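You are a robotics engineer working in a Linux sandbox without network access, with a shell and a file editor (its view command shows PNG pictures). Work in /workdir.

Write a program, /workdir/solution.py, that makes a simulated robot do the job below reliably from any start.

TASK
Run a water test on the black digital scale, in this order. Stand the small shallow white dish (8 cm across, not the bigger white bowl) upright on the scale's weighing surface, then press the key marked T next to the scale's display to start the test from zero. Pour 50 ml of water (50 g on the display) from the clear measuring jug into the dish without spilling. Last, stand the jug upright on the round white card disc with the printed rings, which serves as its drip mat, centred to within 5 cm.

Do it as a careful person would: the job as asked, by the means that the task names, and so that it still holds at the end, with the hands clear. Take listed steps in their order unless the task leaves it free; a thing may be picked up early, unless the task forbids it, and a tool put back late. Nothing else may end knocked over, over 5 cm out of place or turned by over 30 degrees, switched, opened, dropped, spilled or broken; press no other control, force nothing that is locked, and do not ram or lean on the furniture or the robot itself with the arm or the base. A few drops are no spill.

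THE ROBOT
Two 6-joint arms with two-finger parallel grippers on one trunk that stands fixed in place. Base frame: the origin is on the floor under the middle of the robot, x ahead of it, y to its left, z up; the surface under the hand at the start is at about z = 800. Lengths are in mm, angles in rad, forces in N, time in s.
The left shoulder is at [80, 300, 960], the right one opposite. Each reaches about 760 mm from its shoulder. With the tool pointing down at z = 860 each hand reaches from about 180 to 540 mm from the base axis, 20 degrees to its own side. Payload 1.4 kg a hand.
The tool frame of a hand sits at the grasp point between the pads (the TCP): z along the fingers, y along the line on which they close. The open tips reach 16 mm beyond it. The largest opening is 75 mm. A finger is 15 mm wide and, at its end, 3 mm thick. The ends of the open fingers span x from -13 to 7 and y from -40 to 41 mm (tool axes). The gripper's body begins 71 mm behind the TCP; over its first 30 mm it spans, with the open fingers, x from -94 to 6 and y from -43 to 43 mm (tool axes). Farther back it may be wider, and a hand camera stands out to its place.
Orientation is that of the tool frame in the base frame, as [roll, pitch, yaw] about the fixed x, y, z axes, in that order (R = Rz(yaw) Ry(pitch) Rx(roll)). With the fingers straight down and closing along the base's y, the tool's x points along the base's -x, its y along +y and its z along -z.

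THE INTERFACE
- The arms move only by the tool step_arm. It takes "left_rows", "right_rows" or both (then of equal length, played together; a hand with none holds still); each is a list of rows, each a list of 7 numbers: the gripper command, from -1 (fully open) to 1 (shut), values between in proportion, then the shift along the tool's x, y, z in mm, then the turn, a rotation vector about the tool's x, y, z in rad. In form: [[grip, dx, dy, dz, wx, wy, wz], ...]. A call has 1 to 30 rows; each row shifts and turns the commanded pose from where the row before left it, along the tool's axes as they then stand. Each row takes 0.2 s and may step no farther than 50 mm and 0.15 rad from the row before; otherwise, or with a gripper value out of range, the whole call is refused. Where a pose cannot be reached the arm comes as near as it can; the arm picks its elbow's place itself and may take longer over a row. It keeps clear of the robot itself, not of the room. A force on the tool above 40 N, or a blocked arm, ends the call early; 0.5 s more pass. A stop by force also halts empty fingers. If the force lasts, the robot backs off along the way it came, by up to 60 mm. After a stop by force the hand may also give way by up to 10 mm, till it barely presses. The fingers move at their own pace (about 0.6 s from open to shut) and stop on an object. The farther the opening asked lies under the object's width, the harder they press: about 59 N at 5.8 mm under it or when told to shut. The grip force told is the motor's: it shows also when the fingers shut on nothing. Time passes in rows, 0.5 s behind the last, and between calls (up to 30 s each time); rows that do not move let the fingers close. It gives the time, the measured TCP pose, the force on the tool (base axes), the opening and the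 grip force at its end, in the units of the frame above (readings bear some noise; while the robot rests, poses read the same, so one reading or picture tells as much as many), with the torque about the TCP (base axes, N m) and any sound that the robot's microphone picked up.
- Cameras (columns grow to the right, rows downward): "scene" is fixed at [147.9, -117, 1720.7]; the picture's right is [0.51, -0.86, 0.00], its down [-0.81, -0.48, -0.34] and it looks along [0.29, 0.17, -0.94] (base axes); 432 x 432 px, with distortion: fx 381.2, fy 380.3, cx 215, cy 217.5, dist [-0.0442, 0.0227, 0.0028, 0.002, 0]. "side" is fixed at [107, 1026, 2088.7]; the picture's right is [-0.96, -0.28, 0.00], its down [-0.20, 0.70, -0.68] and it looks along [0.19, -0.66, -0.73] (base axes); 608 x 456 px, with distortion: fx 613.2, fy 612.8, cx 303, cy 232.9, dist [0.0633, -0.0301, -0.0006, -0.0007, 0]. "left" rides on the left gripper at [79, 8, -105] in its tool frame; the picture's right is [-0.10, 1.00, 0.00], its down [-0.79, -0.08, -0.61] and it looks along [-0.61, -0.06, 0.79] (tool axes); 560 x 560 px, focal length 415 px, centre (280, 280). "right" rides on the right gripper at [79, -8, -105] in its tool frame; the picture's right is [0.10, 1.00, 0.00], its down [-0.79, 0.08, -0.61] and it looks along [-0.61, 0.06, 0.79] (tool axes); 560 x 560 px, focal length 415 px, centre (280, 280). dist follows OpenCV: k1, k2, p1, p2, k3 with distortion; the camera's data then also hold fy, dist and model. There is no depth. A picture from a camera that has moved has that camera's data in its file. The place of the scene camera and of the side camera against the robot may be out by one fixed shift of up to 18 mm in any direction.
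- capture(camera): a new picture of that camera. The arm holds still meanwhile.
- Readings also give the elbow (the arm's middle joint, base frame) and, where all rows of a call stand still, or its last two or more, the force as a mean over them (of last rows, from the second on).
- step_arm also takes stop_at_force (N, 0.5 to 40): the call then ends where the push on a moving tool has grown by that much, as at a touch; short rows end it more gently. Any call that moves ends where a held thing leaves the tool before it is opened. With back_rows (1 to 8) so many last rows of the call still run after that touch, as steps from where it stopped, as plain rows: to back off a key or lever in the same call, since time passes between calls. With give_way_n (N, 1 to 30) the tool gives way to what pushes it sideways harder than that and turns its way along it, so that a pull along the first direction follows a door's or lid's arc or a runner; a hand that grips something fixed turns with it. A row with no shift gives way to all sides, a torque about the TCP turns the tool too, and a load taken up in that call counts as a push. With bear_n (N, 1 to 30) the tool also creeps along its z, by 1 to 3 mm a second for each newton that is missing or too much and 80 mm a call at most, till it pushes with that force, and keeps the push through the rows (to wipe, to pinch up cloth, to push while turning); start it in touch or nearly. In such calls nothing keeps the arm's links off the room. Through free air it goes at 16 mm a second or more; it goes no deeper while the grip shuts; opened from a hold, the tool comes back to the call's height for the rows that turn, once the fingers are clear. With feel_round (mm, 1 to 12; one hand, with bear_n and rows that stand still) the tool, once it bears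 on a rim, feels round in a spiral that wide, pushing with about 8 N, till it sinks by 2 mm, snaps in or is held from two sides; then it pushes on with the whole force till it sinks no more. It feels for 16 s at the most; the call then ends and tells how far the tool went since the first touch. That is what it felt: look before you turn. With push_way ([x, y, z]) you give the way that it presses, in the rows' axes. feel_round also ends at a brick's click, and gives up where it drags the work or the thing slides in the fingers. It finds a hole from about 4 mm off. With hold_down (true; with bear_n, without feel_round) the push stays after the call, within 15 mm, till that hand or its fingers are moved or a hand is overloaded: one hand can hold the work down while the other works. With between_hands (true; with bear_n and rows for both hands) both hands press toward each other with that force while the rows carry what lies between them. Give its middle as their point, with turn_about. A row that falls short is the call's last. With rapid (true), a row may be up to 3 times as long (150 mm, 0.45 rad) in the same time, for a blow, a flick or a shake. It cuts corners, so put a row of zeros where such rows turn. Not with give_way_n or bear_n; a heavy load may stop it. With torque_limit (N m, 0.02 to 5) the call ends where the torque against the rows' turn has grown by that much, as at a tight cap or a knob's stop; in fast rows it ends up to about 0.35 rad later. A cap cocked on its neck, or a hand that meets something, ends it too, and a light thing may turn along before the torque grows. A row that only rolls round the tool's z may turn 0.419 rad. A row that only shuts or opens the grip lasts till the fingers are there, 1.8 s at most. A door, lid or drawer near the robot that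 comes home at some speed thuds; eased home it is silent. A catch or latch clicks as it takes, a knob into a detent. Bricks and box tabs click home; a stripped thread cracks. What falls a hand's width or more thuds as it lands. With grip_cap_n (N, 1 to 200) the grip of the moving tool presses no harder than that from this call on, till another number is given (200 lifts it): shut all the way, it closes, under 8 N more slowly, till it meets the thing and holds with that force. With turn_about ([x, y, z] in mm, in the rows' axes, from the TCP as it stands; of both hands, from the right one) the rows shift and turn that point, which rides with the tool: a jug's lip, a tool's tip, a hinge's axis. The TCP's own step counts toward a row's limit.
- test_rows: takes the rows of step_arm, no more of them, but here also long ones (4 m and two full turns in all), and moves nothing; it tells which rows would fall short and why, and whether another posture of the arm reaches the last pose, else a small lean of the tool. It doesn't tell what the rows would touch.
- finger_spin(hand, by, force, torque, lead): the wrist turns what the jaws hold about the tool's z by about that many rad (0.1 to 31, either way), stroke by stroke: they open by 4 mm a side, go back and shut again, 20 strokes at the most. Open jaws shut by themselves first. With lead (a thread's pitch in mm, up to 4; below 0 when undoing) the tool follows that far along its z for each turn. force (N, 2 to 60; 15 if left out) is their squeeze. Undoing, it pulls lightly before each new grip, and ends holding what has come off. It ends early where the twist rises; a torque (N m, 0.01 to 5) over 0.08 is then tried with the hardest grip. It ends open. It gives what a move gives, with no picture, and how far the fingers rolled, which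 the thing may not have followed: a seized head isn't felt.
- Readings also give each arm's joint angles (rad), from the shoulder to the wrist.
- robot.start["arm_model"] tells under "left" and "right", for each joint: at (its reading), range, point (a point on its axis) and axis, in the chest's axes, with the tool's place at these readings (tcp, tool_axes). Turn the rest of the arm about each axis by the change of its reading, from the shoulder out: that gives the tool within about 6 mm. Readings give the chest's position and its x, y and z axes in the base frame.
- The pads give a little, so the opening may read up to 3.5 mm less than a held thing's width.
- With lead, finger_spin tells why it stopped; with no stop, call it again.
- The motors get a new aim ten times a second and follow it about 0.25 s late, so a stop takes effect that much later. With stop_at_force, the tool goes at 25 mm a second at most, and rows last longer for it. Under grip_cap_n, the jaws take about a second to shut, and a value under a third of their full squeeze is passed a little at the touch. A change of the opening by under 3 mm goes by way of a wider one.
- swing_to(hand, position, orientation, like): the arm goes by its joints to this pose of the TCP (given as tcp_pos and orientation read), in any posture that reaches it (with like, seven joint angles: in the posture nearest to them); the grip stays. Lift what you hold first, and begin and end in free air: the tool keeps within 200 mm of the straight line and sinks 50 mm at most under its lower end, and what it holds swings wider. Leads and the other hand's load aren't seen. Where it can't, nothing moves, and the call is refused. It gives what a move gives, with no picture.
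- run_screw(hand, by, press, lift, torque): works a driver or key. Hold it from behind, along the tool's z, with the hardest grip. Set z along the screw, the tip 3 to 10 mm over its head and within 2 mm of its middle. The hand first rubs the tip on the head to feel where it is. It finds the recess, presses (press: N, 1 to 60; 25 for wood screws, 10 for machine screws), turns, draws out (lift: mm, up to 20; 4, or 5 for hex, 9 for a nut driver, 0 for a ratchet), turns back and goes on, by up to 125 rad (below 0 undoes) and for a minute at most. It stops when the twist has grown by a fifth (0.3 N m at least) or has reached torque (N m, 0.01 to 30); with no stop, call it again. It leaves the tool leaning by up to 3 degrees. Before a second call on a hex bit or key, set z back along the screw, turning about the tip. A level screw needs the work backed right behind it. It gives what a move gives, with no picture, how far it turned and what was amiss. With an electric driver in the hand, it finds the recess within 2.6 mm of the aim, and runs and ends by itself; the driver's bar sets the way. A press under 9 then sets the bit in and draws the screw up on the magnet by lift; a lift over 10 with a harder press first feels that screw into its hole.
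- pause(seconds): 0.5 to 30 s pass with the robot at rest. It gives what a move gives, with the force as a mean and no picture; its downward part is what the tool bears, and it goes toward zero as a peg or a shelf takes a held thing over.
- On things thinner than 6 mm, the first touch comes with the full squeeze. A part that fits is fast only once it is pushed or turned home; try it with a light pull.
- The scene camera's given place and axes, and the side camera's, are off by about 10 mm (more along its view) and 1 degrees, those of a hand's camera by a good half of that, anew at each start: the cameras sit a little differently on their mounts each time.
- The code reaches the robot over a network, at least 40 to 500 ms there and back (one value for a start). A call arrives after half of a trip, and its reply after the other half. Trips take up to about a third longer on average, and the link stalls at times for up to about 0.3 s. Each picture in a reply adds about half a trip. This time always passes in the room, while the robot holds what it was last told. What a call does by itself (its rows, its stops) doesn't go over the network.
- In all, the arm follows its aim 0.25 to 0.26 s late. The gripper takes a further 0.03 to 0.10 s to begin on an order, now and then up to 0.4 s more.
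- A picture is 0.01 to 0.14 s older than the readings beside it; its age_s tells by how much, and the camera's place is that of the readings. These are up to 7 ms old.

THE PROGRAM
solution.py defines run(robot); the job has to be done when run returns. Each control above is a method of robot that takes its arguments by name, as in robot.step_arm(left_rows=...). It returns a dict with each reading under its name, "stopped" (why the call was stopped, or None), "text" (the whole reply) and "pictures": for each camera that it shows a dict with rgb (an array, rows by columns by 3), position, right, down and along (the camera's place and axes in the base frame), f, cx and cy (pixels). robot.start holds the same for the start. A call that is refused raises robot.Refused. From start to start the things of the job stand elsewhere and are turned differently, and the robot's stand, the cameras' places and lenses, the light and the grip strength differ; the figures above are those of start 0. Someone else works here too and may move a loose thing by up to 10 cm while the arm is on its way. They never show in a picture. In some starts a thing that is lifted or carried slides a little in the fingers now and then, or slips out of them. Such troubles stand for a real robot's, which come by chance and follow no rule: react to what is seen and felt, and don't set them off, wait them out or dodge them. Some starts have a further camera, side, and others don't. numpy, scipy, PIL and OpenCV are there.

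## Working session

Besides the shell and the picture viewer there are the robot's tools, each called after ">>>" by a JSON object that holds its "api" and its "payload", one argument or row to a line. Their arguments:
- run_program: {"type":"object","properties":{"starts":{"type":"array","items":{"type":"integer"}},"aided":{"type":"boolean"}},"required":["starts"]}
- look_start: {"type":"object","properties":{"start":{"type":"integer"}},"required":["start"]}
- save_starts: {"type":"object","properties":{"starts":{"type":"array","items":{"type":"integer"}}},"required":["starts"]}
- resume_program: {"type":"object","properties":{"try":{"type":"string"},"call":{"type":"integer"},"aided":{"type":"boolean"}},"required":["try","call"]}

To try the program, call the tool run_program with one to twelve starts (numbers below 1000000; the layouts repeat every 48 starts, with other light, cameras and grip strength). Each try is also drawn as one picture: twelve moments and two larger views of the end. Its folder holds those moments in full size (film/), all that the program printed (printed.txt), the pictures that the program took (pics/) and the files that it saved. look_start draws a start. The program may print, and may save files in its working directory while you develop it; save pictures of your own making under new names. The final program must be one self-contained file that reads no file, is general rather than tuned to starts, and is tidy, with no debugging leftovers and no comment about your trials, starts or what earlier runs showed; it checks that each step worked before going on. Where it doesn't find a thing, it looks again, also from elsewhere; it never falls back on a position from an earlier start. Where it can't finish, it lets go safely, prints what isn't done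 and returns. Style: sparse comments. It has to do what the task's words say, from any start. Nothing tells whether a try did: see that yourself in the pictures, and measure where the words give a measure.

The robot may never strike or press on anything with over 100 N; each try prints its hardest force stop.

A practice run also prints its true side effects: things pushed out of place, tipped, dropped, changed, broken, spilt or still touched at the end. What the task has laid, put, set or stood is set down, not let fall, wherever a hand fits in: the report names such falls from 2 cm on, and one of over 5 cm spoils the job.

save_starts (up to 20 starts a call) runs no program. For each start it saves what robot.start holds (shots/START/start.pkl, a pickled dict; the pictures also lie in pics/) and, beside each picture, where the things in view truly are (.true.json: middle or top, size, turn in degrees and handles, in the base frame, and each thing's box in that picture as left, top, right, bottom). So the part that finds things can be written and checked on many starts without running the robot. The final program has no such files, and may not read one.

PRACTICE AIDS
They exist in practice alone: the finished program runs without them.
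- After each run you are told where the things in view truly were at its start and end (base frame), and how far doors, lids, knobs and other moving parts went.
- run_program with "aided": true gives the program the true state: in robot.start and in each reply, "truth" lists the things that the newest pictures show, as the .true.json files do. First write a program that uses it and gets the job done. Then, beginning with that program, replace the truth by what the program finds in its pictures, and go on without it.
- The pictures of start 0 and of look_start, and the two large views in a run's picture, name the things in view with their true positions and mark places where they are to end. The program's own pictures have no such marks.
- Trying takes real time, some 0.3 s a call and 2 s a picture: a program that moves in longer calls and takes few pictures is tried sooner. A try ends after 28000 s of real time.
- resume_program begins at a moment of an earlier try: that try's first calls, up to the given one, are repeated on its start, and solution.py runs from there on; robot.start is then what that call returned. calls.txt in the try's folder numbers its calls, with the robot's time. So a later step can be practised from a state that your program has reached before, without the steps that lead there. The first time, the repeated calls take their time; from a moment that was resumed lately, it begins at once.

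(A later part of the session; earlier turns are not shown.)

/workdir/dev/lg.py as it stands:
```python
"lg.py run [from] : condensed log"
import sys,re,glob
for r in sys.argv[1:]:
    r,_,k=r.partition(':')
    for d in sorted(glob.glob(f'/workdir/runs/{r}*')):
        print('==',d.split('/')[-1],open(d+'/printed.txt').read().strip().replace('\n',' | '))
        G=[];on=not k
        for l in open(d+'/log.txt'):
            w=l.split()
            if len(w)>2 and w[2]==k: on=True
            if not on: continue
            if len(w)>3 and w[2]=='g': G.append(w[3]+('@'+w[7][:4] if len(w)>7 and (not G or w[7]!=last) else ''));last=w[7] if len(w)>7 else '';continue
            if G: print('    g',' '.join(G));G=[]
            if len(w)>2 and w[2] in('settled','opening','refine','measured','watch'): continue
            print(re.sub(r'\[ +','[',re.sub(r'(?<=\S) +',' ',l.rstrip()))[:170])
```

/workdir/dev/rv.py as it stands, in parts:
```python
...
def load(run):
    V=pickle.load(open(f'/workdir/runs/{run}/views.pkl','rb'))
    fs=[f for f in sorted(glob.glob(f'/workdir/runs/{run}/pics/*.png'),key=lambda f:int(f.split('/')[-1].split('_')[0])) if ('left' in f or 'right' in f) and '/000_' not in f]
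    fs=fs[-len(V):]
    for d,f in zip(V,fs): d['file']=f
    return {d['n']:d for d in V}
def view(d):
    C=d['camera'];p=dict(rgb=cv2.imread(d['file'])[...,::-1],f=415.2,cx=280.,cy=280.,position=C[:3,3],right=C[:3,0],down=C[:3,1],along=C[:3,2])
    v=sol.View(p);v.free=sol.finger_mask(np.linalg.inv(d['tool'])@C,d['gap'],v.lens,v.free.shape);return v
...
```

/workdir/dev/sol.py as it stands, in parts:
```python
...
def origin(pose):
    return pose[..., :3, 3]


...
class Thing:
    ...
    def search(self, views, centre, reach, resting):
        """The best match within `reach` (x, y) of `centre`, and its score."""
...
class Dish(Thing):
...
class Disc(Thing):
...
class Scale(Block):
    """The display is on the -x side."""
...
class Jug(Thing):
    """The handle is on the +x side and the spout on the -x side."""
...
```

View /tmp/m.png

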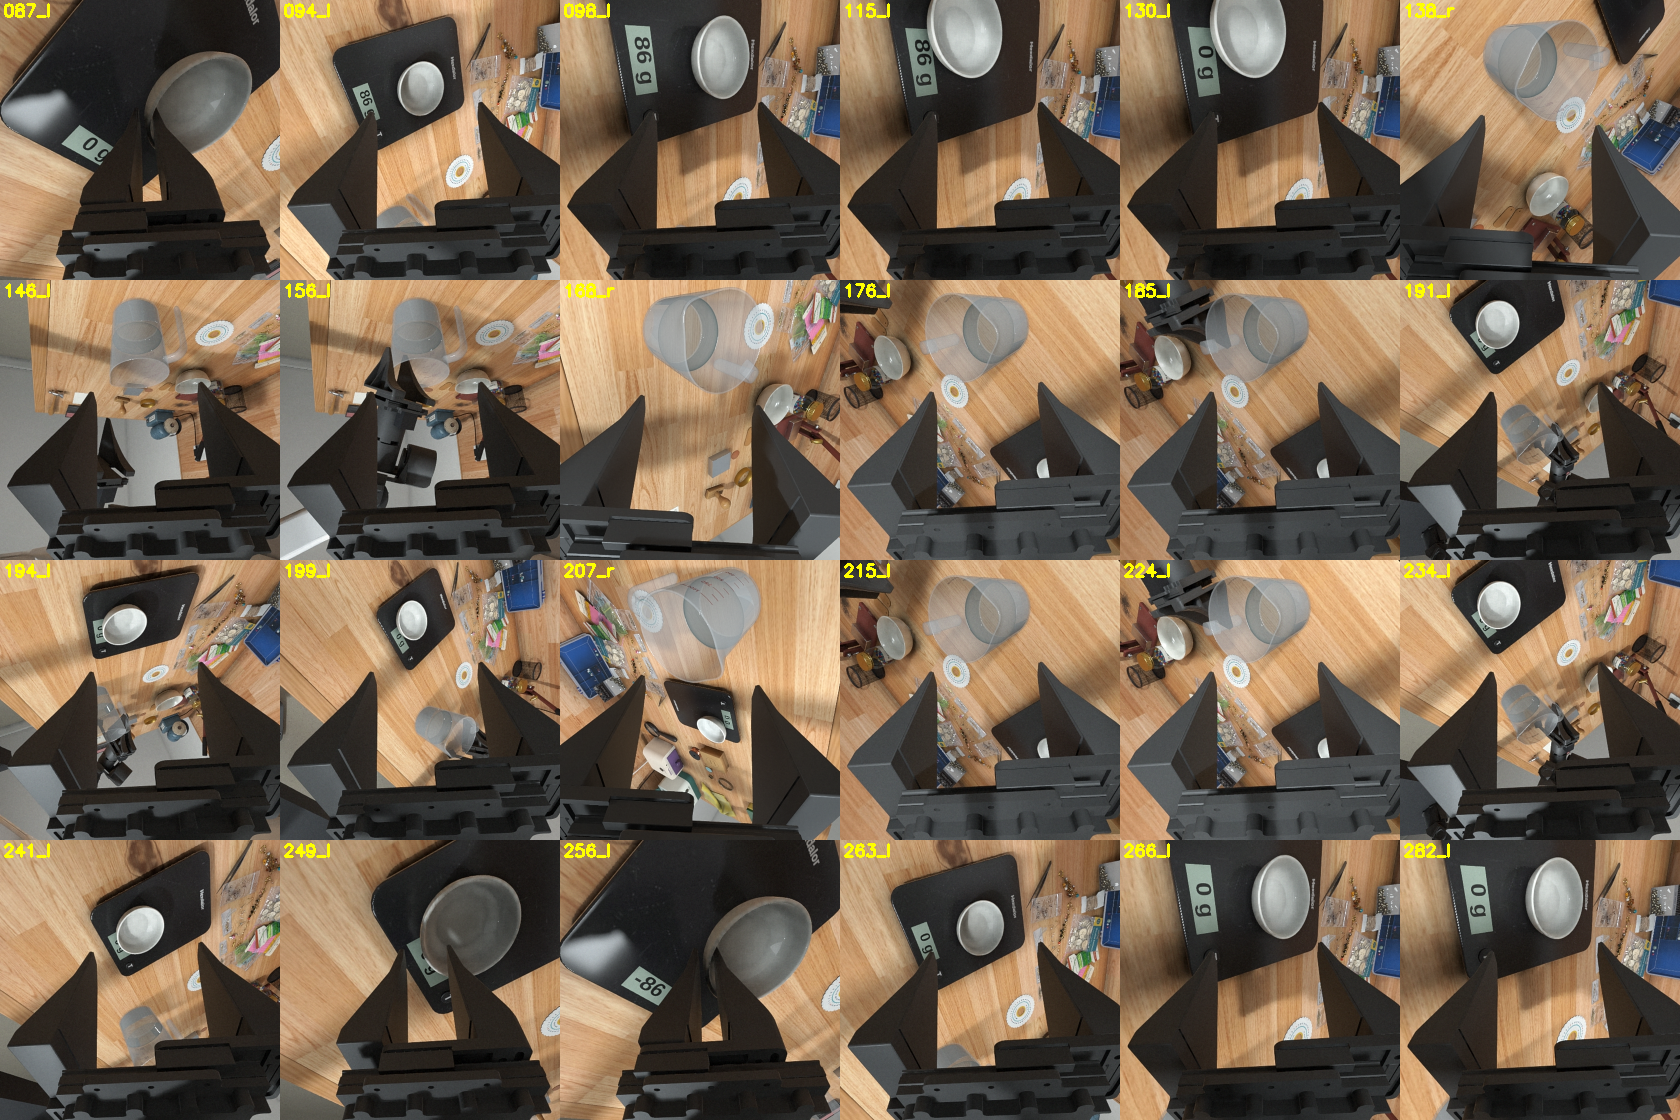

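```bash
cd /workdir; sed -n 92,135p runs/056_start902/calls.txt | tr '\n' ';'; ls runs/056_start902/film; python3 dev/lg.py 061_start902:tare 2>/dev/null | head -40; grep -n "MOVED" runs/061_start902/log.txt runs/061_start804/log.txt; grep -h "MOVED" runs/04[6-9]*/log.txt runs/05[01]*/log.txt | cut -c1-140 | head -50
```

```text
92 156.0 s step_arm;93 157.6 s step_arm;94 160.0 s step_arm;95 160.9 s step_arm;96 161.1 s capture;97 161.3 s capture;98 161.4 s capture;99 161.6 s capture;100 165.0 s step_arm;101 166.7 s step_arm;102 167.4 s step_arm;103 168.2 s step_arm;104 168.9 s step_arm;105 169.7 s step_arm;106 170.4 s step_arm;107 172.0 s step_arm;108 175.4 s step_arm;109 176.3 s step_arm;110 176.4 s capture;111 176.6 s capture;112 176.7 s capture;113 176.8 s capture;114 182.8 s step_arm;115 186.9 s step_arm;116 187.9 s step_arm;117 187.9 s capture;118 190.2 s step_arm;119 191.1 s step_arm;120 191.2 s capture;121 196.6 s step_arm;122 200.8 s step_arm;123 201.8 s step_arm;124 201.8 s capture;125 201.9 s capture;126 203.2 s step_arm;127 203.3 s capture;128 204.5 s step_arm;129 204.6 s capture;130 205.8 s step_arm;131 205.9 s capture;132 207.1 s step_arm;133 207.2 s capture;134 208.1 s step_arm;135 210.2 s step_arm;00_0s.png
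01_22s.png
02_39s.png
03_65s.png
04_116s.png
05_152s.png
06_183s.png
07_233s.png
08_293s.png
09_367s.png
10_430s.png
11_516s.png
== 061_start902 the dish is not where it was | the display shows 51 g | done
 152.0 #91 tare
 155.0 #94 search scale 0.91 err [-4. -1.8 0.2]
 162.6 #99 TEXT heard: click
 168.3 #103 search scale 0.91 err [-3.8 -2.9 -0.3]
    g 0 0 0
 168.3 #106 pour
 168.3 #106 take_jug right
 174.6 #107 locate right jug
 183.1 #113 search jug 0.55 err [-0.9 0.9 0.5] tilt 0/0 yaw 2
 183.1 #113 shift_jug right
 183.1 #113 grasp right jug left
 205.4 #128 grasped off [0.8 -0.6 -0.2] [0. -0.2 -0.2] gap 4.3 lag 6 held err [0.1 -0.9 0.6] tilt 0/0 yaw 0 [800.0, 945.0]
 205.4 #128 set_down right
 216.6 #130 carried off [-0.2 2.5 1.9] [0.3 -0.2 0.2] gap 4.3 lag 7 held err [-3.7 0.4 -1. ] tilt 0/0 yaw -0 [800.0, 946.0]
 220.9 #132 released err [-3.9 -2.4 0.5] tilt 0/0 yaw -1
 220.9 #132 locate right jug
 231.7 #138 search jug 0.54 err [-1. 1.3 0.5] tilt 0/0 yaw -0
 231.7 #138 grasp right jug left
 253.1 #154 grasped off [0.9 0.1 -0.5] [0.6 1. -0.7] gap 9.6 lag 3 held err [0.3 2.3 0.6] tilt 1/0 yaw -1 [800.0, 946.0]
 258.6 #157 search scale 0.84 err [-1.4 -0.5 0.2]
 258.6 #157 search dish 0.73 err [-1.5 -1.4 0. ] tilt 0/0
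 265.8 #158 carried off [-0.6 -0.6 0.5] [-0.2 0.2 0.1] gap 9.6 lag 42 held err [-1. 4.1 -3.4] tilt 33/36 yaw -1 [831.0, 1051.0]
 265.8 #159 search dish 0.73 err [-1.2 -1.1 0. ] tilt 0/0
 265.8 #159 fit jug 0.44 err [-0.7 -1.4 -1.2] tilt 34/36 yaw -1
 268.5 #162 fit jug 0.46 err [-1.2 -1.6 -0.5] tilt 40/41 yaw -2
    g 0@40.3
 268.5 #163 dose
    g 0@41.1 0@42.0 0@43.3 0@44.3 0@45.1 0@46.5 0@47.6 0@48.7 0@49.8 0@50.5 0@51.6 0@52.5 2@53.4 2 2 4 5 5 5 6 11@53.9 11 12 13 13 14 15 15 19@54.6 20 21 23 24 24 25 26 27 28 28 29 30 30 31 31 32 33 33 34 34 35 35 36 36 36 37 37 38 38 39 39 40 40 41 41 41 41 42 42 42 43 43 43 44 44 44 45 45 45 46 46 46 47 47 47 48 48 49 51@48.3 51 51
 297.8 #272 stand_jug
 302.4 #273 set_down right
 309.3 #274 carried off [0.9 0.2 1.5] [0.4 -0.7 0.2] gap 9.6 lag 12 held err [1.7 -1.8 0.9] tilt 1/1 yaw -2 [801.0, 948.0]
 315.0 #276 released err [-0.2 -2.1 -1.5] tilt 0/0 yaw -2
 315.0 #276 locate right jug
 321.4 #282 search jug 0.45 err [-2.1 2.8 -1.5] tilt 0/0 yaw -0
 321.4 #282 glimpse 0.32 err [7.3 1. 0. ] tilt 0/0
 321.4 #282 glimpse 0.58 err [9.3 7. 0. ] tilt 0/0
 321.4 #282 review
 332.4 #286 search scale 0.92 err [-2.9 -1.4 -0.2]
 332.4 #286 search dish 0.77 err [-3.2 -1.1 0. ] tilt 0/0
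runs/061_start902/log.txt:20: 105.8 #57      MOVED dip dish [527.0, 301.0, 815.0] 173.0 -> [516.0, 308.0, 815.0] 173.0 0
runs/061_start902/log.txt:21: 107.1 #58          MOVED dip dish [516.0, 308.0, 815.0] 173.0 -> [504.0, 314.0, 815.0] 174.0 0
runs/061_start902/log.txt:24: 107.1 #59      MOVED dip dish [504.0, 314.0, 815.0] 174.0 -> [448.0, 347.0, 815.0] 173.0 0
runs/061_start902/log.txt:43: 144.1 #87      MOVED dip dish [644.0, 88.0, 837.0] 132.0 -> [646.0, 87.0, 833.0] 131.0 0
 129.1 #73      MOVED dip dish [703.0, -9.0, 841.0] 109.0 -> [708.0, -14.0, 833.0] 109.0 0
 131.0 #74      MOVED dip dish [708.0, -14.0, 833.0] 109.0 -> [696.0, -6.0, 833.0] 110.0 0
 312.5 #220      MOVED measuring jug [604.0, -168.0, 877.0] -115.0 -> [602.0, -169.0, 874.0] -109.0 0
 136.3 #70      MOVED dip dish [743.0, 151.0, 841.0] 164.0 -> [751.0, 149.0, 833.0] 168.0 0
 138.3 #71      MOVED dip dish [751.0, 149.0, 833.0] 168.0 -> [744.0, 149.0, 833.0] 164.0 0
 215.5 #117          MOVED measuring jug [509.0, 64.0, 875.0] 129.0 -> [509.0, 60.0, 872.0] 126.0 0
 324.0 #207        MOVED measuring jug [509.0, 53.0, 874.0] 125.0 -> [511.0, 55.0, 872.0] 125.0 0
 439.2 #261          MOVED measuring jug [478.0, -106.0, 874.0] -23.0 -> [480.0, -105.0, 872.0] -23.0 0
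 103.0 #57      MOVED dip dish [451.0, 176.0, 815.0] -108.0 -> [506.0, 122.0, 815.0] -124.0 0
 134.6 #82      MOVED dip dish [660.0, -57.0, 840.0] -150.0 -> [662.0, -56.0, 833.0] -146.0 0
 101.4 #57      MOVED dip dish [427.0, 280.0, 815.0] 72.0 -> [406.0, 211.0, 815.0] 78.0 0
 102.8 #58          MOVED dip dish [406.0, 211.0, 815.0] 78.0 -> [404.0, 206.0, 815.0] 78.0 0
 102.8 #59      MOVED dip dish [404.0, 206.0, 815.0] 78.0 -> [402.0, 197.0, 815.0] 78.0 0
 139.5 #87      MOVED dip dish [655.0, 41.0, 837.0] 65.0 -> [656.0, 41.0, 833.0] 65.0 0
 253.9 #167      MOVED measuring jug [590.0, -82.0, 903.0] -114.0 -> [602.0, -89.0, 890.0] -98.0 1
 255.3 #168    MOVED measuring jug [602.0, -89.0, 890.0] -98.0 -> [594.0, -97.0, 879.0] -111.0 15
 118.9 #71      MOVED dip dish [691.0, -18.0, 841.0] -110.0 -> [697.0, -22.0, 833.0] -106.0 0
 193.8 #118          MOVED measuring jug [503.0, -235.0, 875.0] -103.0 -> [505.0, -236.0, 872.0] -104.0 0
 156.2 #74      MOVED dip dish [650.0, -54.0, 840.0] 38.0 -> [652.0, -57.0, 833.0] 37.0 0
 355.5 #198      MOVED measuring jug [623.0, -241.0, 876.0] -112.0 -> [624.0, -243.0, 874.0] -112.0 0
 133.8 #73      MOVED dip dish [699.0, -11.0, 842.0] 102.0 -> [704.0, -8.0, 833.0] 113.0 0
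 135.7 #74      MOVED dip dish [704.0, -8.0, 833.0] 113.0 -> [678.0, -4.0, 833.0] 100.0 0
 164.5 #97      MOVED dip dish [692.0, -10.0, 844.0] 92.0 -> [701.0, -17.0, 833.0] 97.0 0
 166.4 #98      MOVED dip dish [701.0, -17.0, 833.0] 97.0 -> [664.0, -2.0, 833.0] 86.0 0
 197.0 #122      MOVED dip dish [700.0, -12.0, 842.0] 79.0 -> [706.0, -6.0, 833.0] 96.0 0
 198.9 #123      MOVED dip dish [706.0, -6.0, 833.0] 96.0 -> [672.0, -2.0, 833.0] 84.0 0
 225.5 #143  MOVED dip dish [714.0, -17.0, 833.0] 72.0 -> [716.0, -19.0, 833.0] 73.0 0
 239.1 #156      MOVED dip dish [716.0, -19.0, 833.0] 73.0 -> [724.0, -24.0, 833.0] 75.0 0
 242.5 #159        MOVED dip dish [724.0, -24.0, 833.0] 75.0 -> [721.0, -23.0, 833.0] 74.0 0
 258.1 #168      MOVED dip dish [690.0, -14.0, 841.0] 87.0 -> [696.0, -18.0, 833.0] 86.0 0
 260.1 #169      MOVED dip dish [696.0, -18.0, 833.0] 86.0 -> [628.0, 25.0, 833.0] 91.0 0
 293.4 #195      MOVED dip dish [698.0, -11.0, 841.0] 77.0 -> [702.0, -8.0, 833.0] 88.0 1
 295.3 #196      MOVED dip dish [702.0, -8.0, 833.0] 88.0 -> [649.0, 6.0, 833.0] 77.0 0
 328.0 #222      MOVED dip dish [691.0, -7.0, 838.0] 55.0 -> [694.0, -7.0, 833.0] 56.0 0
 329.9 #223      MOVED dip dish [694.0, -7.0, 833.0] 56.0 -> [679.0, 0.0, 833.0] 55.0 0
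 357.2 #244      MOVED dip dish [697.0, -14.0, 842.0] 51.0 -> [703.0, -16.0, 833.0] 51.0 0
 359.1 #245      MOVED dip dish [703.0, -16.0, 833.0] 51.0 -> [685.0, -11.0, 833.0] 46.0 0
 120.3 #26      MOVED dip dish [698.0, -8.0, 841.0] 104.0 -> [705.0, -8.0, 833.0] 109.0 0
 122.4 #29      MOVED dip dish [705.0, -8.0, 833.0] 109.0 -> [692.0, -4.0, 833.0] 106.0 1
 148.1 #72      MOVED dip dish [704.0, 89.0, 838.0] 123.0 -> [706.0, 89.0, 833.0] 125.0 0
 224.2 #123          MOVED measuring jug [481.0, 83.0, 874.0] 83.0 -> [481.0, 85.0, 872.0] 83.0 0
 368.9 #259          MOVED measuring jug [486.0, -55.0, 874.0] 50.0 -> [486.0, -57.0, 872.0] 50.0 0
 465.5 #311      MOVED measuring jug [702.0, -307.0, 876.0] -68.0 -> [704.0, -308.0, 874.0] -67.0 0
 157.6 #72      MOVED dip dish [636.0, 123.0, 836.0] 164.0 -> [635.0, 124.0, 833.0] 164.0 0
 247.0 #123          MOVED measuring jug [436.0, -183.0, 875.0] -28.0 -> [437.0, -181.0, 872.0] -27.0 0
 143.0 #72      MOVED dip dish [699.0, -13.0, 842.0] 102.0 -> [705.0, -7.0, 833.0] 119.0 0
 144.9 #73      MOVED dip dish [705.0, -7.0, 833.0] 119.0 -> [702.0, -7.0, 833.0] 118.0 0
 151.9 #72      MOVED dip dish [655.0, 35.0, 838.0] -154.0 -> [657.0, 35.0, 833.0] -153.0 0
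 133.4 #73      MOVED dip dish [651.0, 43.0, 836.0] 119.0 -> [654.0, 43.0, 833.0] 118.0 0
 201.1 #117          MOVED measuring jug [460.0, -337.0, 874.0] 1.0 -> [462.0, -337.0, 872.0] 1.0 0
```

```bash
cd /workdir; cat dev/rv.py; sed -n 80,140p dev/wrap.py; cat dev/parts/d_things.py
```

```text
"views of a logged run"
import pickle,glob,cv2,numpy as np,sol,sv,sys
from common import save,montage
class A: pass
def load(run):
    V=pickle.load(open(f'/workdir/runs/{run}/views.pkl','rb'))
    fs=[f for f in sorted(glob.glob(f'/workdir/runs/{run}/pics/*.png'),key=lambda f:int(f.split('/')[-1].split('_')[0])) if ('left' in f or 'right' in f) and '/000_' not in f]
    fs=fs[-len(V):]
    for d,f in zip(V,fs): d['file']=f
    return {d['n']:d for d in V}
def view(d):
    C=d['camera'];p=dict(rgb=cv2.imread(d['file'])[...,::-1],f=415.2,cx=280.,cy=280.,position=C[:3,3],right=C[:3,0],down=C[:3,1],along=C[:3,2])
    v=sol.View(p);v.free=sol.finger_mask(np.linalg.inv(d['tool'])@C,d['gap'],v.lens,v.free.shape);return v
TH={'dish':sol.Dish(),'disc':sol.Disc(),'scale':sol.Scale(),'jug':sol.Jug()}
def true(d,n):
    if n in('dish','jug'):
        t=d['T']['dip dish' if n=='dish' else 'measuring jug']
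        if n=='dish': return sol.shift(*t['centre'][:2],t['centre'][2]-15)
        return sol.shift(*t['centre'])@sol.turn(2,t['yaw'])@sol.turn(1,-t['tilt'])@sol.shift(-14.7,0,-72.5)
    return sv.truepose(d['T'],n)
if __name__=='__main__':
    # rv.py cols size thing run:n,n,n ...
    ims=[];L=[]
    for a in sys.argv[4:]:
        run,ns=a.split(':');V=load(run)
        for n in ns.split(','):
            d=V[int(n)];v=view(d);im=v.rgb.astype(np.uint8).copy()
            if sys.argv[3] in TH: im=sv.draw(v,TH[sys.argv[3]],true(d,sys.argv[3]))
            k=int(sys.argv[2]);ims.append(cv2.resize(im,(k,k),interpolation=cv2.INTER_AREA));L.append(run[9:]+':'+n)
    save('m.png',montage(ims,int(sys.argv[1]),L))
    for n in('prepare','place_dish','tare','pour','stand_jug','take_jug','shift_jug','locate','watch','dose','survey','set_down','review'): hook(Job,n)
    hook(Job,'grasp',lambda j,r,arm,*a:state('grasped',arm))
    hook(Job,'carry',lambda j,r,arm,*a:state('carried',arm),True)
    hook(Job,'measure_grip',lambda j,r,arm,*a:state('measured',arm),True)
    _rel=Job.release
    def rel(j,arm):
        t=arm.held;_rel(j,arm);log('released',e(t,t.pose))
    Job.release=rel
    hook(Job,'confirm',None,True)
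    hook(Arm,'settle',lambda arm,*a:state('settled',arm),True)
    hook(Arm,'set_opening',lambda arm,r,*a:state(f'opening {a[0]}',arm),True)
    hook(Arm,'look',looked,True)
    hook(Disc,'glimpse',lambda t,r,*a:log('glimpse',f'{r[1]:.2f}',e(t,r[0])),True)
    for n in('search','refine','fit'): hook(Thing,n,matched(n),True)
    hook(Calibration,'fit',lambda c,r:(log('cal',len(c.links),c.values),pickle.dump(c.values,open('cal.pkl','wb'))),True)
    def weighed(j,r,*_):
        a=j.pourer;log('g',r,*((f'aim {np.degrees(np.arccos((a.aim@inv(a.grip))[2,2])):.2f} at {np.degrees(np.arccos(min(1,(a.pose@inv(a.grip))[2,2]))):.2f}',e(a.held,a.pose@inv(a.grip))) if a.held else ()))
    hook(Job,'weigh',weighed,True)
    init=Job.__init__
    def init2(j,r): init(j,r);s.job=j
    Job.__init__=init2
install()
def upright(P,z): return shift(*origin(P)[:2],z)@turn(Z,facing(P))
_carry=Job.carry
def carry(j,arm,goal,land=False):
    t=arm.held;key=t.name+('-land' if land else '')+('-rim' if t is j.jug and arm.grip[2,2]<-.5 else '')
    if key in s.drops:
        gap=s.drops.pop(key);start=upright(arm.aim@inv(arm.grip),TABLE+24);end=upright(j.waypoint(t,goal),TABLE+24)
        p=between(start,end,.5)
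        if gap is not None:
            e=end.copy();e[:2,3]=j.scale.pose[:2,3];ps=straight([start,end,e],2);p=shift(z=6)@ps[np.argmax(j.scale.outline(apply(inv(j.scale.pose),origin(ps)))<gap)]
        _carry(j,arm,p);arm.held=None;arm.set_opening(t.opening,3);arm.weight=0;arm.line(shift(z=25)@arm.aim@shift(z=-50));arm.set_opening(0,5);arm.held=t
        raise Failure('EMULATED drop '+key)
    return _carry(j,arm,goal,land)
Job.carry=carry
def drops(robot):
    import json;from common import truth
    D=json.load(open('/workdir/dev/drops.json'));T={t['name']:t for t in robot.start.get('truth') or []}
    for k,v in D.items():
        U=truth(int(k));N=[n for n in('dip dish','measuring jug','braiding disc') if n in T and n in U]
        if N and all(norm(np.subtract(T[n]['centre'],U[n]['centre']))<2 for n in N): return v
    return {}
def run(robot):
    s.drops=drops(robot)
    begin()
    try: sol.run(Proxy(robot))
    except SystemExit: pass
    except BaseException: log('CRASH',traceback.format_exc());print('CRASH')
    finally: end()

# ---------------------------------------------------------------- things
# An edge is three points: one on it, one further along it, and one on the side that is higher
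# in the thing's colour mix.

PALE = (-0.7, 0.0, 1.0)
BRIGHT = (0.5, 0.5, 0.0)
GREEN = (-6.0, 9.0, -2.5)
DIGITS = (  # 0 to 9 in the display's typeface, as 22 rows of 16 bits
    "000003c00ff01ff83c383c3c381c781c781e781e781e781e781e781e781c381c381c3c3c1e780ff007e00000",
    "0000000007c00fc03fc039c021c001c001c001c001c001c001c001c001c001c001c001c003fc3ffe3ffe0000",
    "000007c01ff83ffc3c3c381c001c001c003c007c00f801f003e007c00f001e003c003c007ffc7ffe7ffc0000",
    "000003801ff03ff83c7c783c003c003c003c00f803e003e003f8003c001c001e781e783c3e7c3ff80ff00000",
    "0000000000f801f801f803f803f807380e380e381c38383838387078707e7fff7fff00380038003800380000",
    "00001fc03ffc3ff83c0038003800380039e03ff83ffc3c3c001e001e001e001e301e783c3c7c1ff80ff00000",
    "000003800ff01ff83e3c3c183800780078007bf07ff87e7c783c781e781e781e381e3c3c1e7c1ff807f00000",
    "00007fc07ffc7ffc003c003c0038007000f000e001e001c003c003800780078007000f000f000f000f000000",
    "000003801ff03ff83c3c783c781c383c383c1ff80ff01ff03c3c781c781e781e781e781e3c3c3ff80ff00000",
    "000007c01ff03ff83c78783c781c781c781c781e783e3efe1ffe0f9c001c001c003c38383ef81ff00fe00000",
)
GLYPHS = [cv2.resize(np.float32(bits), (48, 66)) for bits in
          np.unpackbits(np.frombuffer(bytes.fromhex("".join(DIGITS)), np.uint8)).reshape(10, 22, 16)]


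def polyline(points, inside):
    points = np.asarray(points, float)
    middles = (points[1:] + points[:-1]) / 2
    return np.stack([middles, points[1:], middles + inside(middles)], 1)


def ring(radius, z, sign=1, count=36):
    return polyline(circle(radius, z, np.linspace(0, 360, count + 1)), lambda p: p * [-0.05 * sign, -0.05 * sign, 0])


def rectangle(x, half_x, half_y, z, sign, counts):
    edges = []
    for side in (1, -1):
        edges.append(polyline(np.linspace((side * half_x, -0.9 * half_y, z), (side * half_x, 0.9 * half_y, z),
                                          counts[0] + 1), lambda p: np.array([-side * sign, 0, 0])))
        edges.append(polyline(np.linspace((-0.9 * half_x, side * half_y, z), (0.9 * half_x, side * half_y, z),
                                          counts[1] + 1), lambda p: np.array([0, -side * sign, 0])))
    return np.vstack(edges) + [x, 0, 0]


def flanks(low, high, radii, eye, count, widen=1.0):
    """The two outline edges of a cone, widened along y, as seen from `eye` (one a pose)."""
    low, high, stretch = np.array(low, float), np.array(high, float), np.array([1, widen, 1])
    length = norm(high - low)
    axis, sight = (high - low) / length, eye / stretch - low
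    along = (sight @ axis)[:, None]
    distance = norm(sight - along * axis, axis=-1, keepdims=True) + 1e-6
    toward = (sight - along * axis) / distance
    cosine = np.clip((radii[0] + (radii[1] - radii[0]) * along / length) / distance, -1, 1)
    edges = []
    for side in (1, -1):
        out = cosine * toward + side * np.sqrt(1 - cosine ** 2) * np.cross(axis, toward)
        points = np.linspace(low + out * radii[0], high + out * radii[1], count + 1, axis=1)
        middles = (points[:, 1:] + points[:, :-1]) / 2
        edges.append(np.stack([middles, points[:, 1:], middles - out[:, None]], 2))
    return np.concatenate(edges, 1) * stretch


class Thing:
    """Something with a known outline. Its pose has the origin under its middle."""

    mix, turns = PALE, [0]
    name = height = radius = foot = least = None  # least: the score that counts as seen

    def __init__(self):
        self.pose = None

    def edges(self, eye, detailed):
        raise NotImplementedError

    def outline(self, local):
        return norm(local[..., :2], axis=-1) - self.radius

    def distance(self, points):
        local = apply(inv(self.pose), points)
        return prism(self.outline(local), local[..., 2] - self.height)

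    def hull(self):
        angles = np.arange(0, 360, 30)
        return np.vstack([circle(self.foot, 0, angles), circle(self.radius, self.height, angles)])

    def bottom(self, pose):
        return apply(pose, self.hull())[:, Z].min()

    def evidence(self, view, poses, blur_mm, detailed):
        """Summed edge response and the number of edge points in sight, for each pose."""
        camera = view.camera
        edges = self.edges(apply(inv(poses), origin(camera)), detailed)
        local = apply(inv(camera) @ poses, edges.reshape(*edges.shape[:-3], -1, 3))
        point, ahead, inside = np.moveaxis(view.lens(local).reshape(len(poses), -1, 3, 2), 2, 0)
        normal = (ahead - point)[..., ::-1] * [1, -1]
        normal *= (np.sign(np.sum(normal * (inside - point), -1)) / (norm(normal, axis=-1) + 1e-9))[..., None]
        pixels = blur_mm * view.focal[0] / np.median(norm(local[:, 0], axis=-1))
        slope = view.slope(self.mix, 2 ** (np.clip(round(2 * np.log2(pixels)), 0, 7) / 2))
        shown = sample(view.free, point) > 0
        return np.sum(np.sum(sample(slope, point) * normal, -1) * shown, -1), shown.sum(-1), point.shape[1]

    def score(self, views, poses, blur_mm, detailed=True):
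        total, shown, count = np.zeros(len(poses)), np.zeros(len(poses)), 1
        for view in views:
            pixels = view.project(apply(poses, (0, 0, self.height / 2)))
            near = np.flatnonzero(np.all(np.abs(pixels - view.centre) < view.centre + 80, -1))
            for part in np.array_split(near, len(near) // 1500 + 1) if len(near) else []:
                response, seen, count = self.evidence(view, poses[part], blur_mm, detailed)
                total[part] += response
                shown[part] += seen
        return total / np.maximum(shown, 0.7 * count)

    def refine(self, views, pose, moves, stages=((4, 4), (2, 2), (1, 1), (1, 0.3))):
        """Climbs the score; `moves(size)` gives the small motions that are allowed."""
        for blur_mm, size in stages:
            for _ in range(10):
                poses = pose @ moves(size)
                scores = self.score(views, poses, blur_mm)
                pose = poses[np.argmax(scores)]
                if np.argmax(scores) == 0:
                    break
        return pose, (scores.max() + self.score(views, pose[None], 2.5, False)[0]) / 2

    def fit(self, views, pose, pivot, spread):
        """Like refine, for a thing that may also lean about `pivot`: samples ever closer to the best."""
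        random, mean, cover = np.random.default_rng(0), np.zeros(6), np.eye(6)
        for blur_mm in (4, 4, 3, 3, 2, 2, 2, 1.4, 1.4, 1, 1, 1):
            steps = random.multivariate_normal(mean, cover, 240)
            poses = pose @ shift(*pivot) @ twist(steps * spread) @ shift(*-pivot)
            scores = self.score(views, poses, blur_mm)
            best = np.argsort(0.004 * np.sum(steps ** 2, 1) - scores)[:36]
            mean, cover = steps[best].mean(0), 0.7 * np.cov(steps[best].T) + 0.3 * cover
        return poses[best[0]], scores[best[0]]

    def slides(self, size):
        x, y, yaw = grid(*[(0, -size, size)] * 2, (0, -size, size) if len(self.turns) > 1 else (0,))
        return shift(x, y) @ turn(Z, 0.8 * yaw)

    def orient(self, views, pose):
        return pose

    def doubt(self, views, pose):
        return 0.0

    def search(self, views, centre, reach, resting):
        """The best match within `reach` (x, y) of `centre`, and its score."""
        poses = resting(self, *grid(*(np.arange(-r, r + 1, 8) + c for r, c in zip(reach, centre)), self.turns))
        scores, found = self.score(views, poses, 5, False), []
        for _ in range(4):
            pose = poses[np.argmax(scores)]
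            scores[norm(origin(poses) - origin(pose), axis=-1) < 25] = -1
            pose, score = self.refine(views, self.orient(views, pose), self.slides)
            if tilt_of(pose) > 1:
                pose = self.fit(views, pose, np.array([0, 0, self.height / 2]), np.array([6, 6, 2, 4, 4, 3]))[0]
                pose, score = self.refine(views, self.orient(views, pose), self.slides)
            found.append((pose, score - self.doubt(views, pose)))
        return max(found, key=lambda match: match[1])


class Hub(Thing):
    """The disc's yellow middle, as it shows where the disc is taken for the dish's rim."""

    height = 29.0
    RING = ring(14, height, -1, 30)

    def edges(self, eye, detailed):
        return self.RING


class Dish(Thing):
    name, height, radius, foot, least = "dish", 30.0, 42.0, 26.0, 0.56
    weight, weight_at, opening, squeeze, berth = 0.85, (0, 0, 12), 30.0, 20.0, 12.0
    play = (2, 5, 5, 6, 2, 1)
    RIM = ring(radius, height - 1, count=48)
    WALL = 76  # degrees of slope at the rim

    def edges(self, eye, detailed):
        return self.RIM

    def doubt(self, views, pose):
        return max(Hub().score(views, pose[None], 2.5)[0] - 0.25, 0)


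class Disc(Thing):
    name, height, radius, foot, least = "disc", 2.0, 46.5, 46.5, 0.5
    RINGS = np.vstack([ring(radius, height), ring(15.5, height, -1, 30)])

    def edges(self, eye, detailed):
        return self.RINGS

    def glimpse(self, view):
        """Pose and score of the best match of the printed rings, which show even through the jug."""
        points = sheet(self.pose @ shift(z=self.height), 150, 150, 1.0)
        colours, shown = view.colours(points)
        blueness = cv2.GaussianBlur(np.log(colours + 12) @ np.float32([-1, 0, 1]), (0, 0), 1)
        blueness -= cv2.GaussianBlur(blueness, (0, 0), 4)
        radii = norm(sheet(shift(), 32, 32, 1.0), axis=-1)
        rings = np.float32(np.interp(radii, [10, 11.5, 14, 16.5, 25.5, 27.3, 29.5], [-5, -8, -9, 0, 0, 2, 0]))
        rings -= cv2.GaussianBlur(rings, (0, 0), 4)
        matches = cv2.matchTemplate(blueness / (np.abs(blueness) + 0.03), rings, cv2.TM_CCOEFF_NORMED)
        _, score, _, (column, row) = cv2.minMaxLoc(matches * shown[32:-31, 32:-31])
        return shift(*points[row:row + 64, column:column + 64].mean((0, 1))[:2], TABLE), score


class Block(Thing):
    HALF = None

    def outline(self, local):
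        return prism(*np.moveaxis(np.abs(local[..., :2]) - self.HALF, -1, 0))


class Box(Block):
    """A kraft gift box: it has nearly the bench's colour, so only its outline gives it away."""

    height, least, mix, turns = 31.0, 0.57, GREEN, np.arange(0, 90, 10)
    HALF = np.array([45.0, 45.0])
    LID = rectangle(0, 41, 41, height, 1, (6, 6))

    def edges(self, eye, detailed):
        return self.LID


class Scale(Block):
    """The display is on the -x side."""

    name, height, least, mix, turns = "scale", 18.0, 0.58, BRIGHT, np.arange(0, 360, 10)
    HALF = np.array([110.0, 84.0])
    PAN, KEY, DISPLAY = np.array([18.0, 0, 18]), np.array([-86.0, -55, 21]), np.array([-85.0, 0, 18])
    WINDOW = rectangle(DISPLAY[0], 12.25, 30.25, height, 1, (10, 6))
    BODY = np.vstack([WINDOW[::2], rectangle(0, *HALF, 12, -1, (5, 6))])

    def edges(self, eye, detailed):
        return self.WINDOW if detailed else self.BODY

    def hull(self):
        return self.BODY[:, 0]

    def read(self, view, pose):
        """The grams on the display, or None."""
        green = view.colours(sheet(pose @ shift(*self.DISPLAY), 12, 30, 0.25))[0][..., 1] + 1
        ink = 1 - green / cv2.GaussianBlur(cv2.dilate(green, np.ones((25, 25))), (0, 0), 6)
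        ink = np.pad(ink[4:-4, 4:-4], 12)
        matches = np.array([cv2.matchTemplate(ink, glyph, cv2.TM_CCOEFF_NORMED)[8:20].max(0) for glyph in GLYPHS])
        for count in (3, 2, 1):
            columns = np.round(65 + 47.6 * (np.arange(count) - (count - 1) / 2)).astype(int)
            scores = np.array([matches[:, column - 6:column + 7].max(1) for column in columns])
            if scores.max(1).min() > 0.78:
                return int("".join(map(str, scores.argmax(1))))
        return None


class Jug(Thing):
    """The handle is on the +x side and the spout on the -x side."""

    name, height, radius, foot, least, mix = "jug", 145.5, 59.5, 50.5, 0.38, (-0.9, 0.0, 1.0)
    weight, weight_at, opening, squeeze, berth = 6.0, (0, 0, 40), 36.0, 200.0, 20.0
    play = (3, 3, 5, 3, 2.5, 1.5)
    HANDLE = 95.0
    LIP = np.array([-72.0, 0, 145])

    def edges(self, eye, detailed):
        angles = np.arange(0, 361, 6 if detailed else 15)
        spout = detailed * 12.5 * np.exp(-((angles - 180) / 17.0) ** 2)
        rim = polyline(circle(self.radius + spout, self.height, angles), lambda p: p * [-0.002, -0.002, -0.03])
        foot = polyline(circle(self.foot, 3.5, np.linspace(-70, 70, 13 if detailed else 7)),
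                        lambda p: p * [-0.02, -0.02, 0])
        parts = [np.broadcast_to(rim, (len(eye), *rim.shape)),
                 apply(turn(Z, heading(eye)), foot.reshape(-1, 3)).reshape(len(eye), -1, 3, 3),
                 flanks((0, 0, 5), (0, 0, 140), (self.foot, self.radius), eye, 16 if detailed else 8)]
        if detailed:
            parts += [flanks((self.HANDLE, 0, 40), (self.HANDLE, 0, 122), (6.5, 6.5), eye, 10, 1.62),
                      flanks((62, 0, 134), (86, 0, 133), (6.5, 6.5), eye, 5, 1.62)]
        return np.concatenate(parts, 1)

    def outline(self, local):
        along = local[..., 0] - np.clip(local[..., 0], -self.radius, self.HANDLE - 5)
        return np.minimum(super().outline(local), np.hypot(along, local[..., 1]) - 12)

    def hull(self):
        return np.vstack([super().hull(), self.LIP, (self.HANDLE + 7, 0, 35), (self.HANDLE + 7, 0, 138)])

    def slides(self, size):
        x, y, yaw = grid(*[(0, -size, size)] * 3)
        return shift(x, y) @ turn(Z, 0.8 * yaw)

    def orient(self, views, pose):
        poses = pose @ self.slides(2.5)[::3]
        pose = poses[np.argmax(self.score(views, poses, 2.5, False))]
        poses = pose @ turn(Z, np.arange(0, 360, 2.5))
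        return poses[np.argmax(self.score(views, poses, 2.5))]
```

```bash
cd /workdir/dev; cat > exp7.py <<'E'
import glob,pickle,numpy as np,rv,sol,time
from sol import *
np.set_printoptions(precision=0,suppress=True,linewidth=200)
class W(sol.Worker):
    def __init__(s): s.things=s.scale,s.dish,s.disc,s.jug=Scale(),Dish(),Disc(),Jug()
for run in sorted(glob.glob('/workdir/runs/04[6-9]_*')+glob.glob('/workdir/runs/05[01]_*')+glob.glob('/workdir/runs/061_*')):
    name=run.split('/')[-1]
    try: V=rv.load(name)
    except Exception as x: continue
    ns=sorted(V); out=[]
    first=[n for n in ns if 'dose' in V[n]['stack']]
    if not first: continue
    pre=[n for n in ns if n<first[0] and V[n]['stack'][-1:]==['pour']][-2:]
    tare=[n for n in ns if V[n]['stack'][-2:]==['tare','watch']]
    for tag,l in (('tare',tare),('pre',pre),('dose',first[:1]+first[len(first)//4::len(first)//3+1])):
        out.append(tag)
        for n in l:
            d=V[n];w=W();w.scale.pose=d['poses']['scale'];t=time.time()
            p,sc=w.dish.search([rv.view(d)],origin(d['poses']['dish']),(40,40),w.resting)
            out.append('%.2f/%.0f'%(sc,norm(origin(p)[:2]-d['T']['dip dish']['centre'][:2])))
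    print(name,*out,'%.2fs'%(time.time()-t))
E
python3 exp7.py
```

```text
046_start18 tare 0.72/3 0.76/6 pre 0.72/3 0.71/4 dose 0.71/4 0.69/6 0.71/6 0.69/6 0.09s
046_start39 tare 0.72/4 0.78/6 pre 0.69/3 0.65/2 dose 0.67/3 0.66/4 0.66/4 0.65/5 0.09s
046_start46 tare 0.70/4 0.76/4 pre 0.73/2 0.73/3 dose 0.73/3 0.68/2 0.72/2 0.69/2 0.07s
046_start6 tare 0.76/3 0.80/4 pre 0.79/6 0.78/6 dose 0.78/6 0.74/6 0.76/7 0.76/7 0.08s
047_start147 tare 0.69/3 0.72/3 pre 0.76/3 0.76/4 dose 0.75/4 0.73/5 0.69/5 0.73/5 0.08s
047_start151 tare 0.74/2 0.75/3 pre 0.76/1 0.74/1 dose 0.74/2 0.71/2 0.72/2 0.72/2 0.09s
047_start161 tare 0.73/4 0.76/5 pre 0.77/3 0.76/3 dose 0.76/3 0.76/4 0.76/5 0.75/5 0.06s
047_start191 tare 0.71/3 0.75/4 pre 0.71/3 0.68/3 dose 0.68/3 0.65/2 0.65/2 0.65/2 0.07s
049_start109 tare 0.70/2 0.73/4 pre 0.74/3 0.73/4 dose 0.72/4 0.70/5 0.71/6 0.72/6 0.08s
049_start111 tare 0.63/2 0.70/3 pre 0.70/2 0.69/2 dose 0.69/2 0.69/1 0.66/1 0.65/1 0.06s
049_start191 tare 0.69/4 0.73/5 0.73/6 pre 0.70/4 0.67/4 dose 0.67/4 0.65/4 0.63/4 0.63/3 0.07s
049_start81 tare 0.67/2 0.70/3 pre 0.76/2 0.76/2 dose 0.77/2 0.76/2 0.69/2 0.69/2 0.07s
050_start206 tare 0.74/0 0.78/2 pre 0.76/3 0.74/3 dose 0.75/4 0.75/4 0.73/6 0.73/6 0.06s
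050_start212 tare 0.77/3 0.79/4 pre 0.72/3 0.71/2 dose 0.70/2 0.66/2 0.66/1 0.66/1 0.07s
050_start261 tare 0.73/3 0.77/3 pre 0.70/4 0.69/4 dose 0.68/3 0.66/3 0.67/3 0.66/3 0.06s
050_start312 tare 0.74/2 0.76/3 pre 0.69/2 0.66/2 dose 0.66/1 0.56/1 0.56/1 0.55/1 0.07s
051_start361 tare 0.75/3 0.76/4 pre 0.64/4 0.63/3 dose 0.64/3 0.62/2 0.47/2 0.49/2 0.08s
051_start410 tare 0.73/2 0.76/3 pre 0.77/3 0.76/4 dose 0.75/4 0.74/5 0.74/6 0.74/6 0.07s
051_start460 tare 0.70/1 0.73/2 pre 0.66/3 0.65/3 dose 0.64/3 0.57/2 0.60/2 0.63/2 0.07s
051_start509 tare 0.77/4 0.78/5 pre 0.77/4 0.77/4 dose 0.76/4 0.75/4 0.72/5 0.06s
061_start804 tare 0.70/3 0.74/4 pre 0.77/4 0.77/4 dose 0.77/4 0.75/4 0.74/5 0.74/5 0.10s
061_start902 tare 0.76/5 0.76/5 pre 0.73/2 0.73/1 dose 0.73/1 0.62/1 0.61/1 0.58/1 0.07s
```

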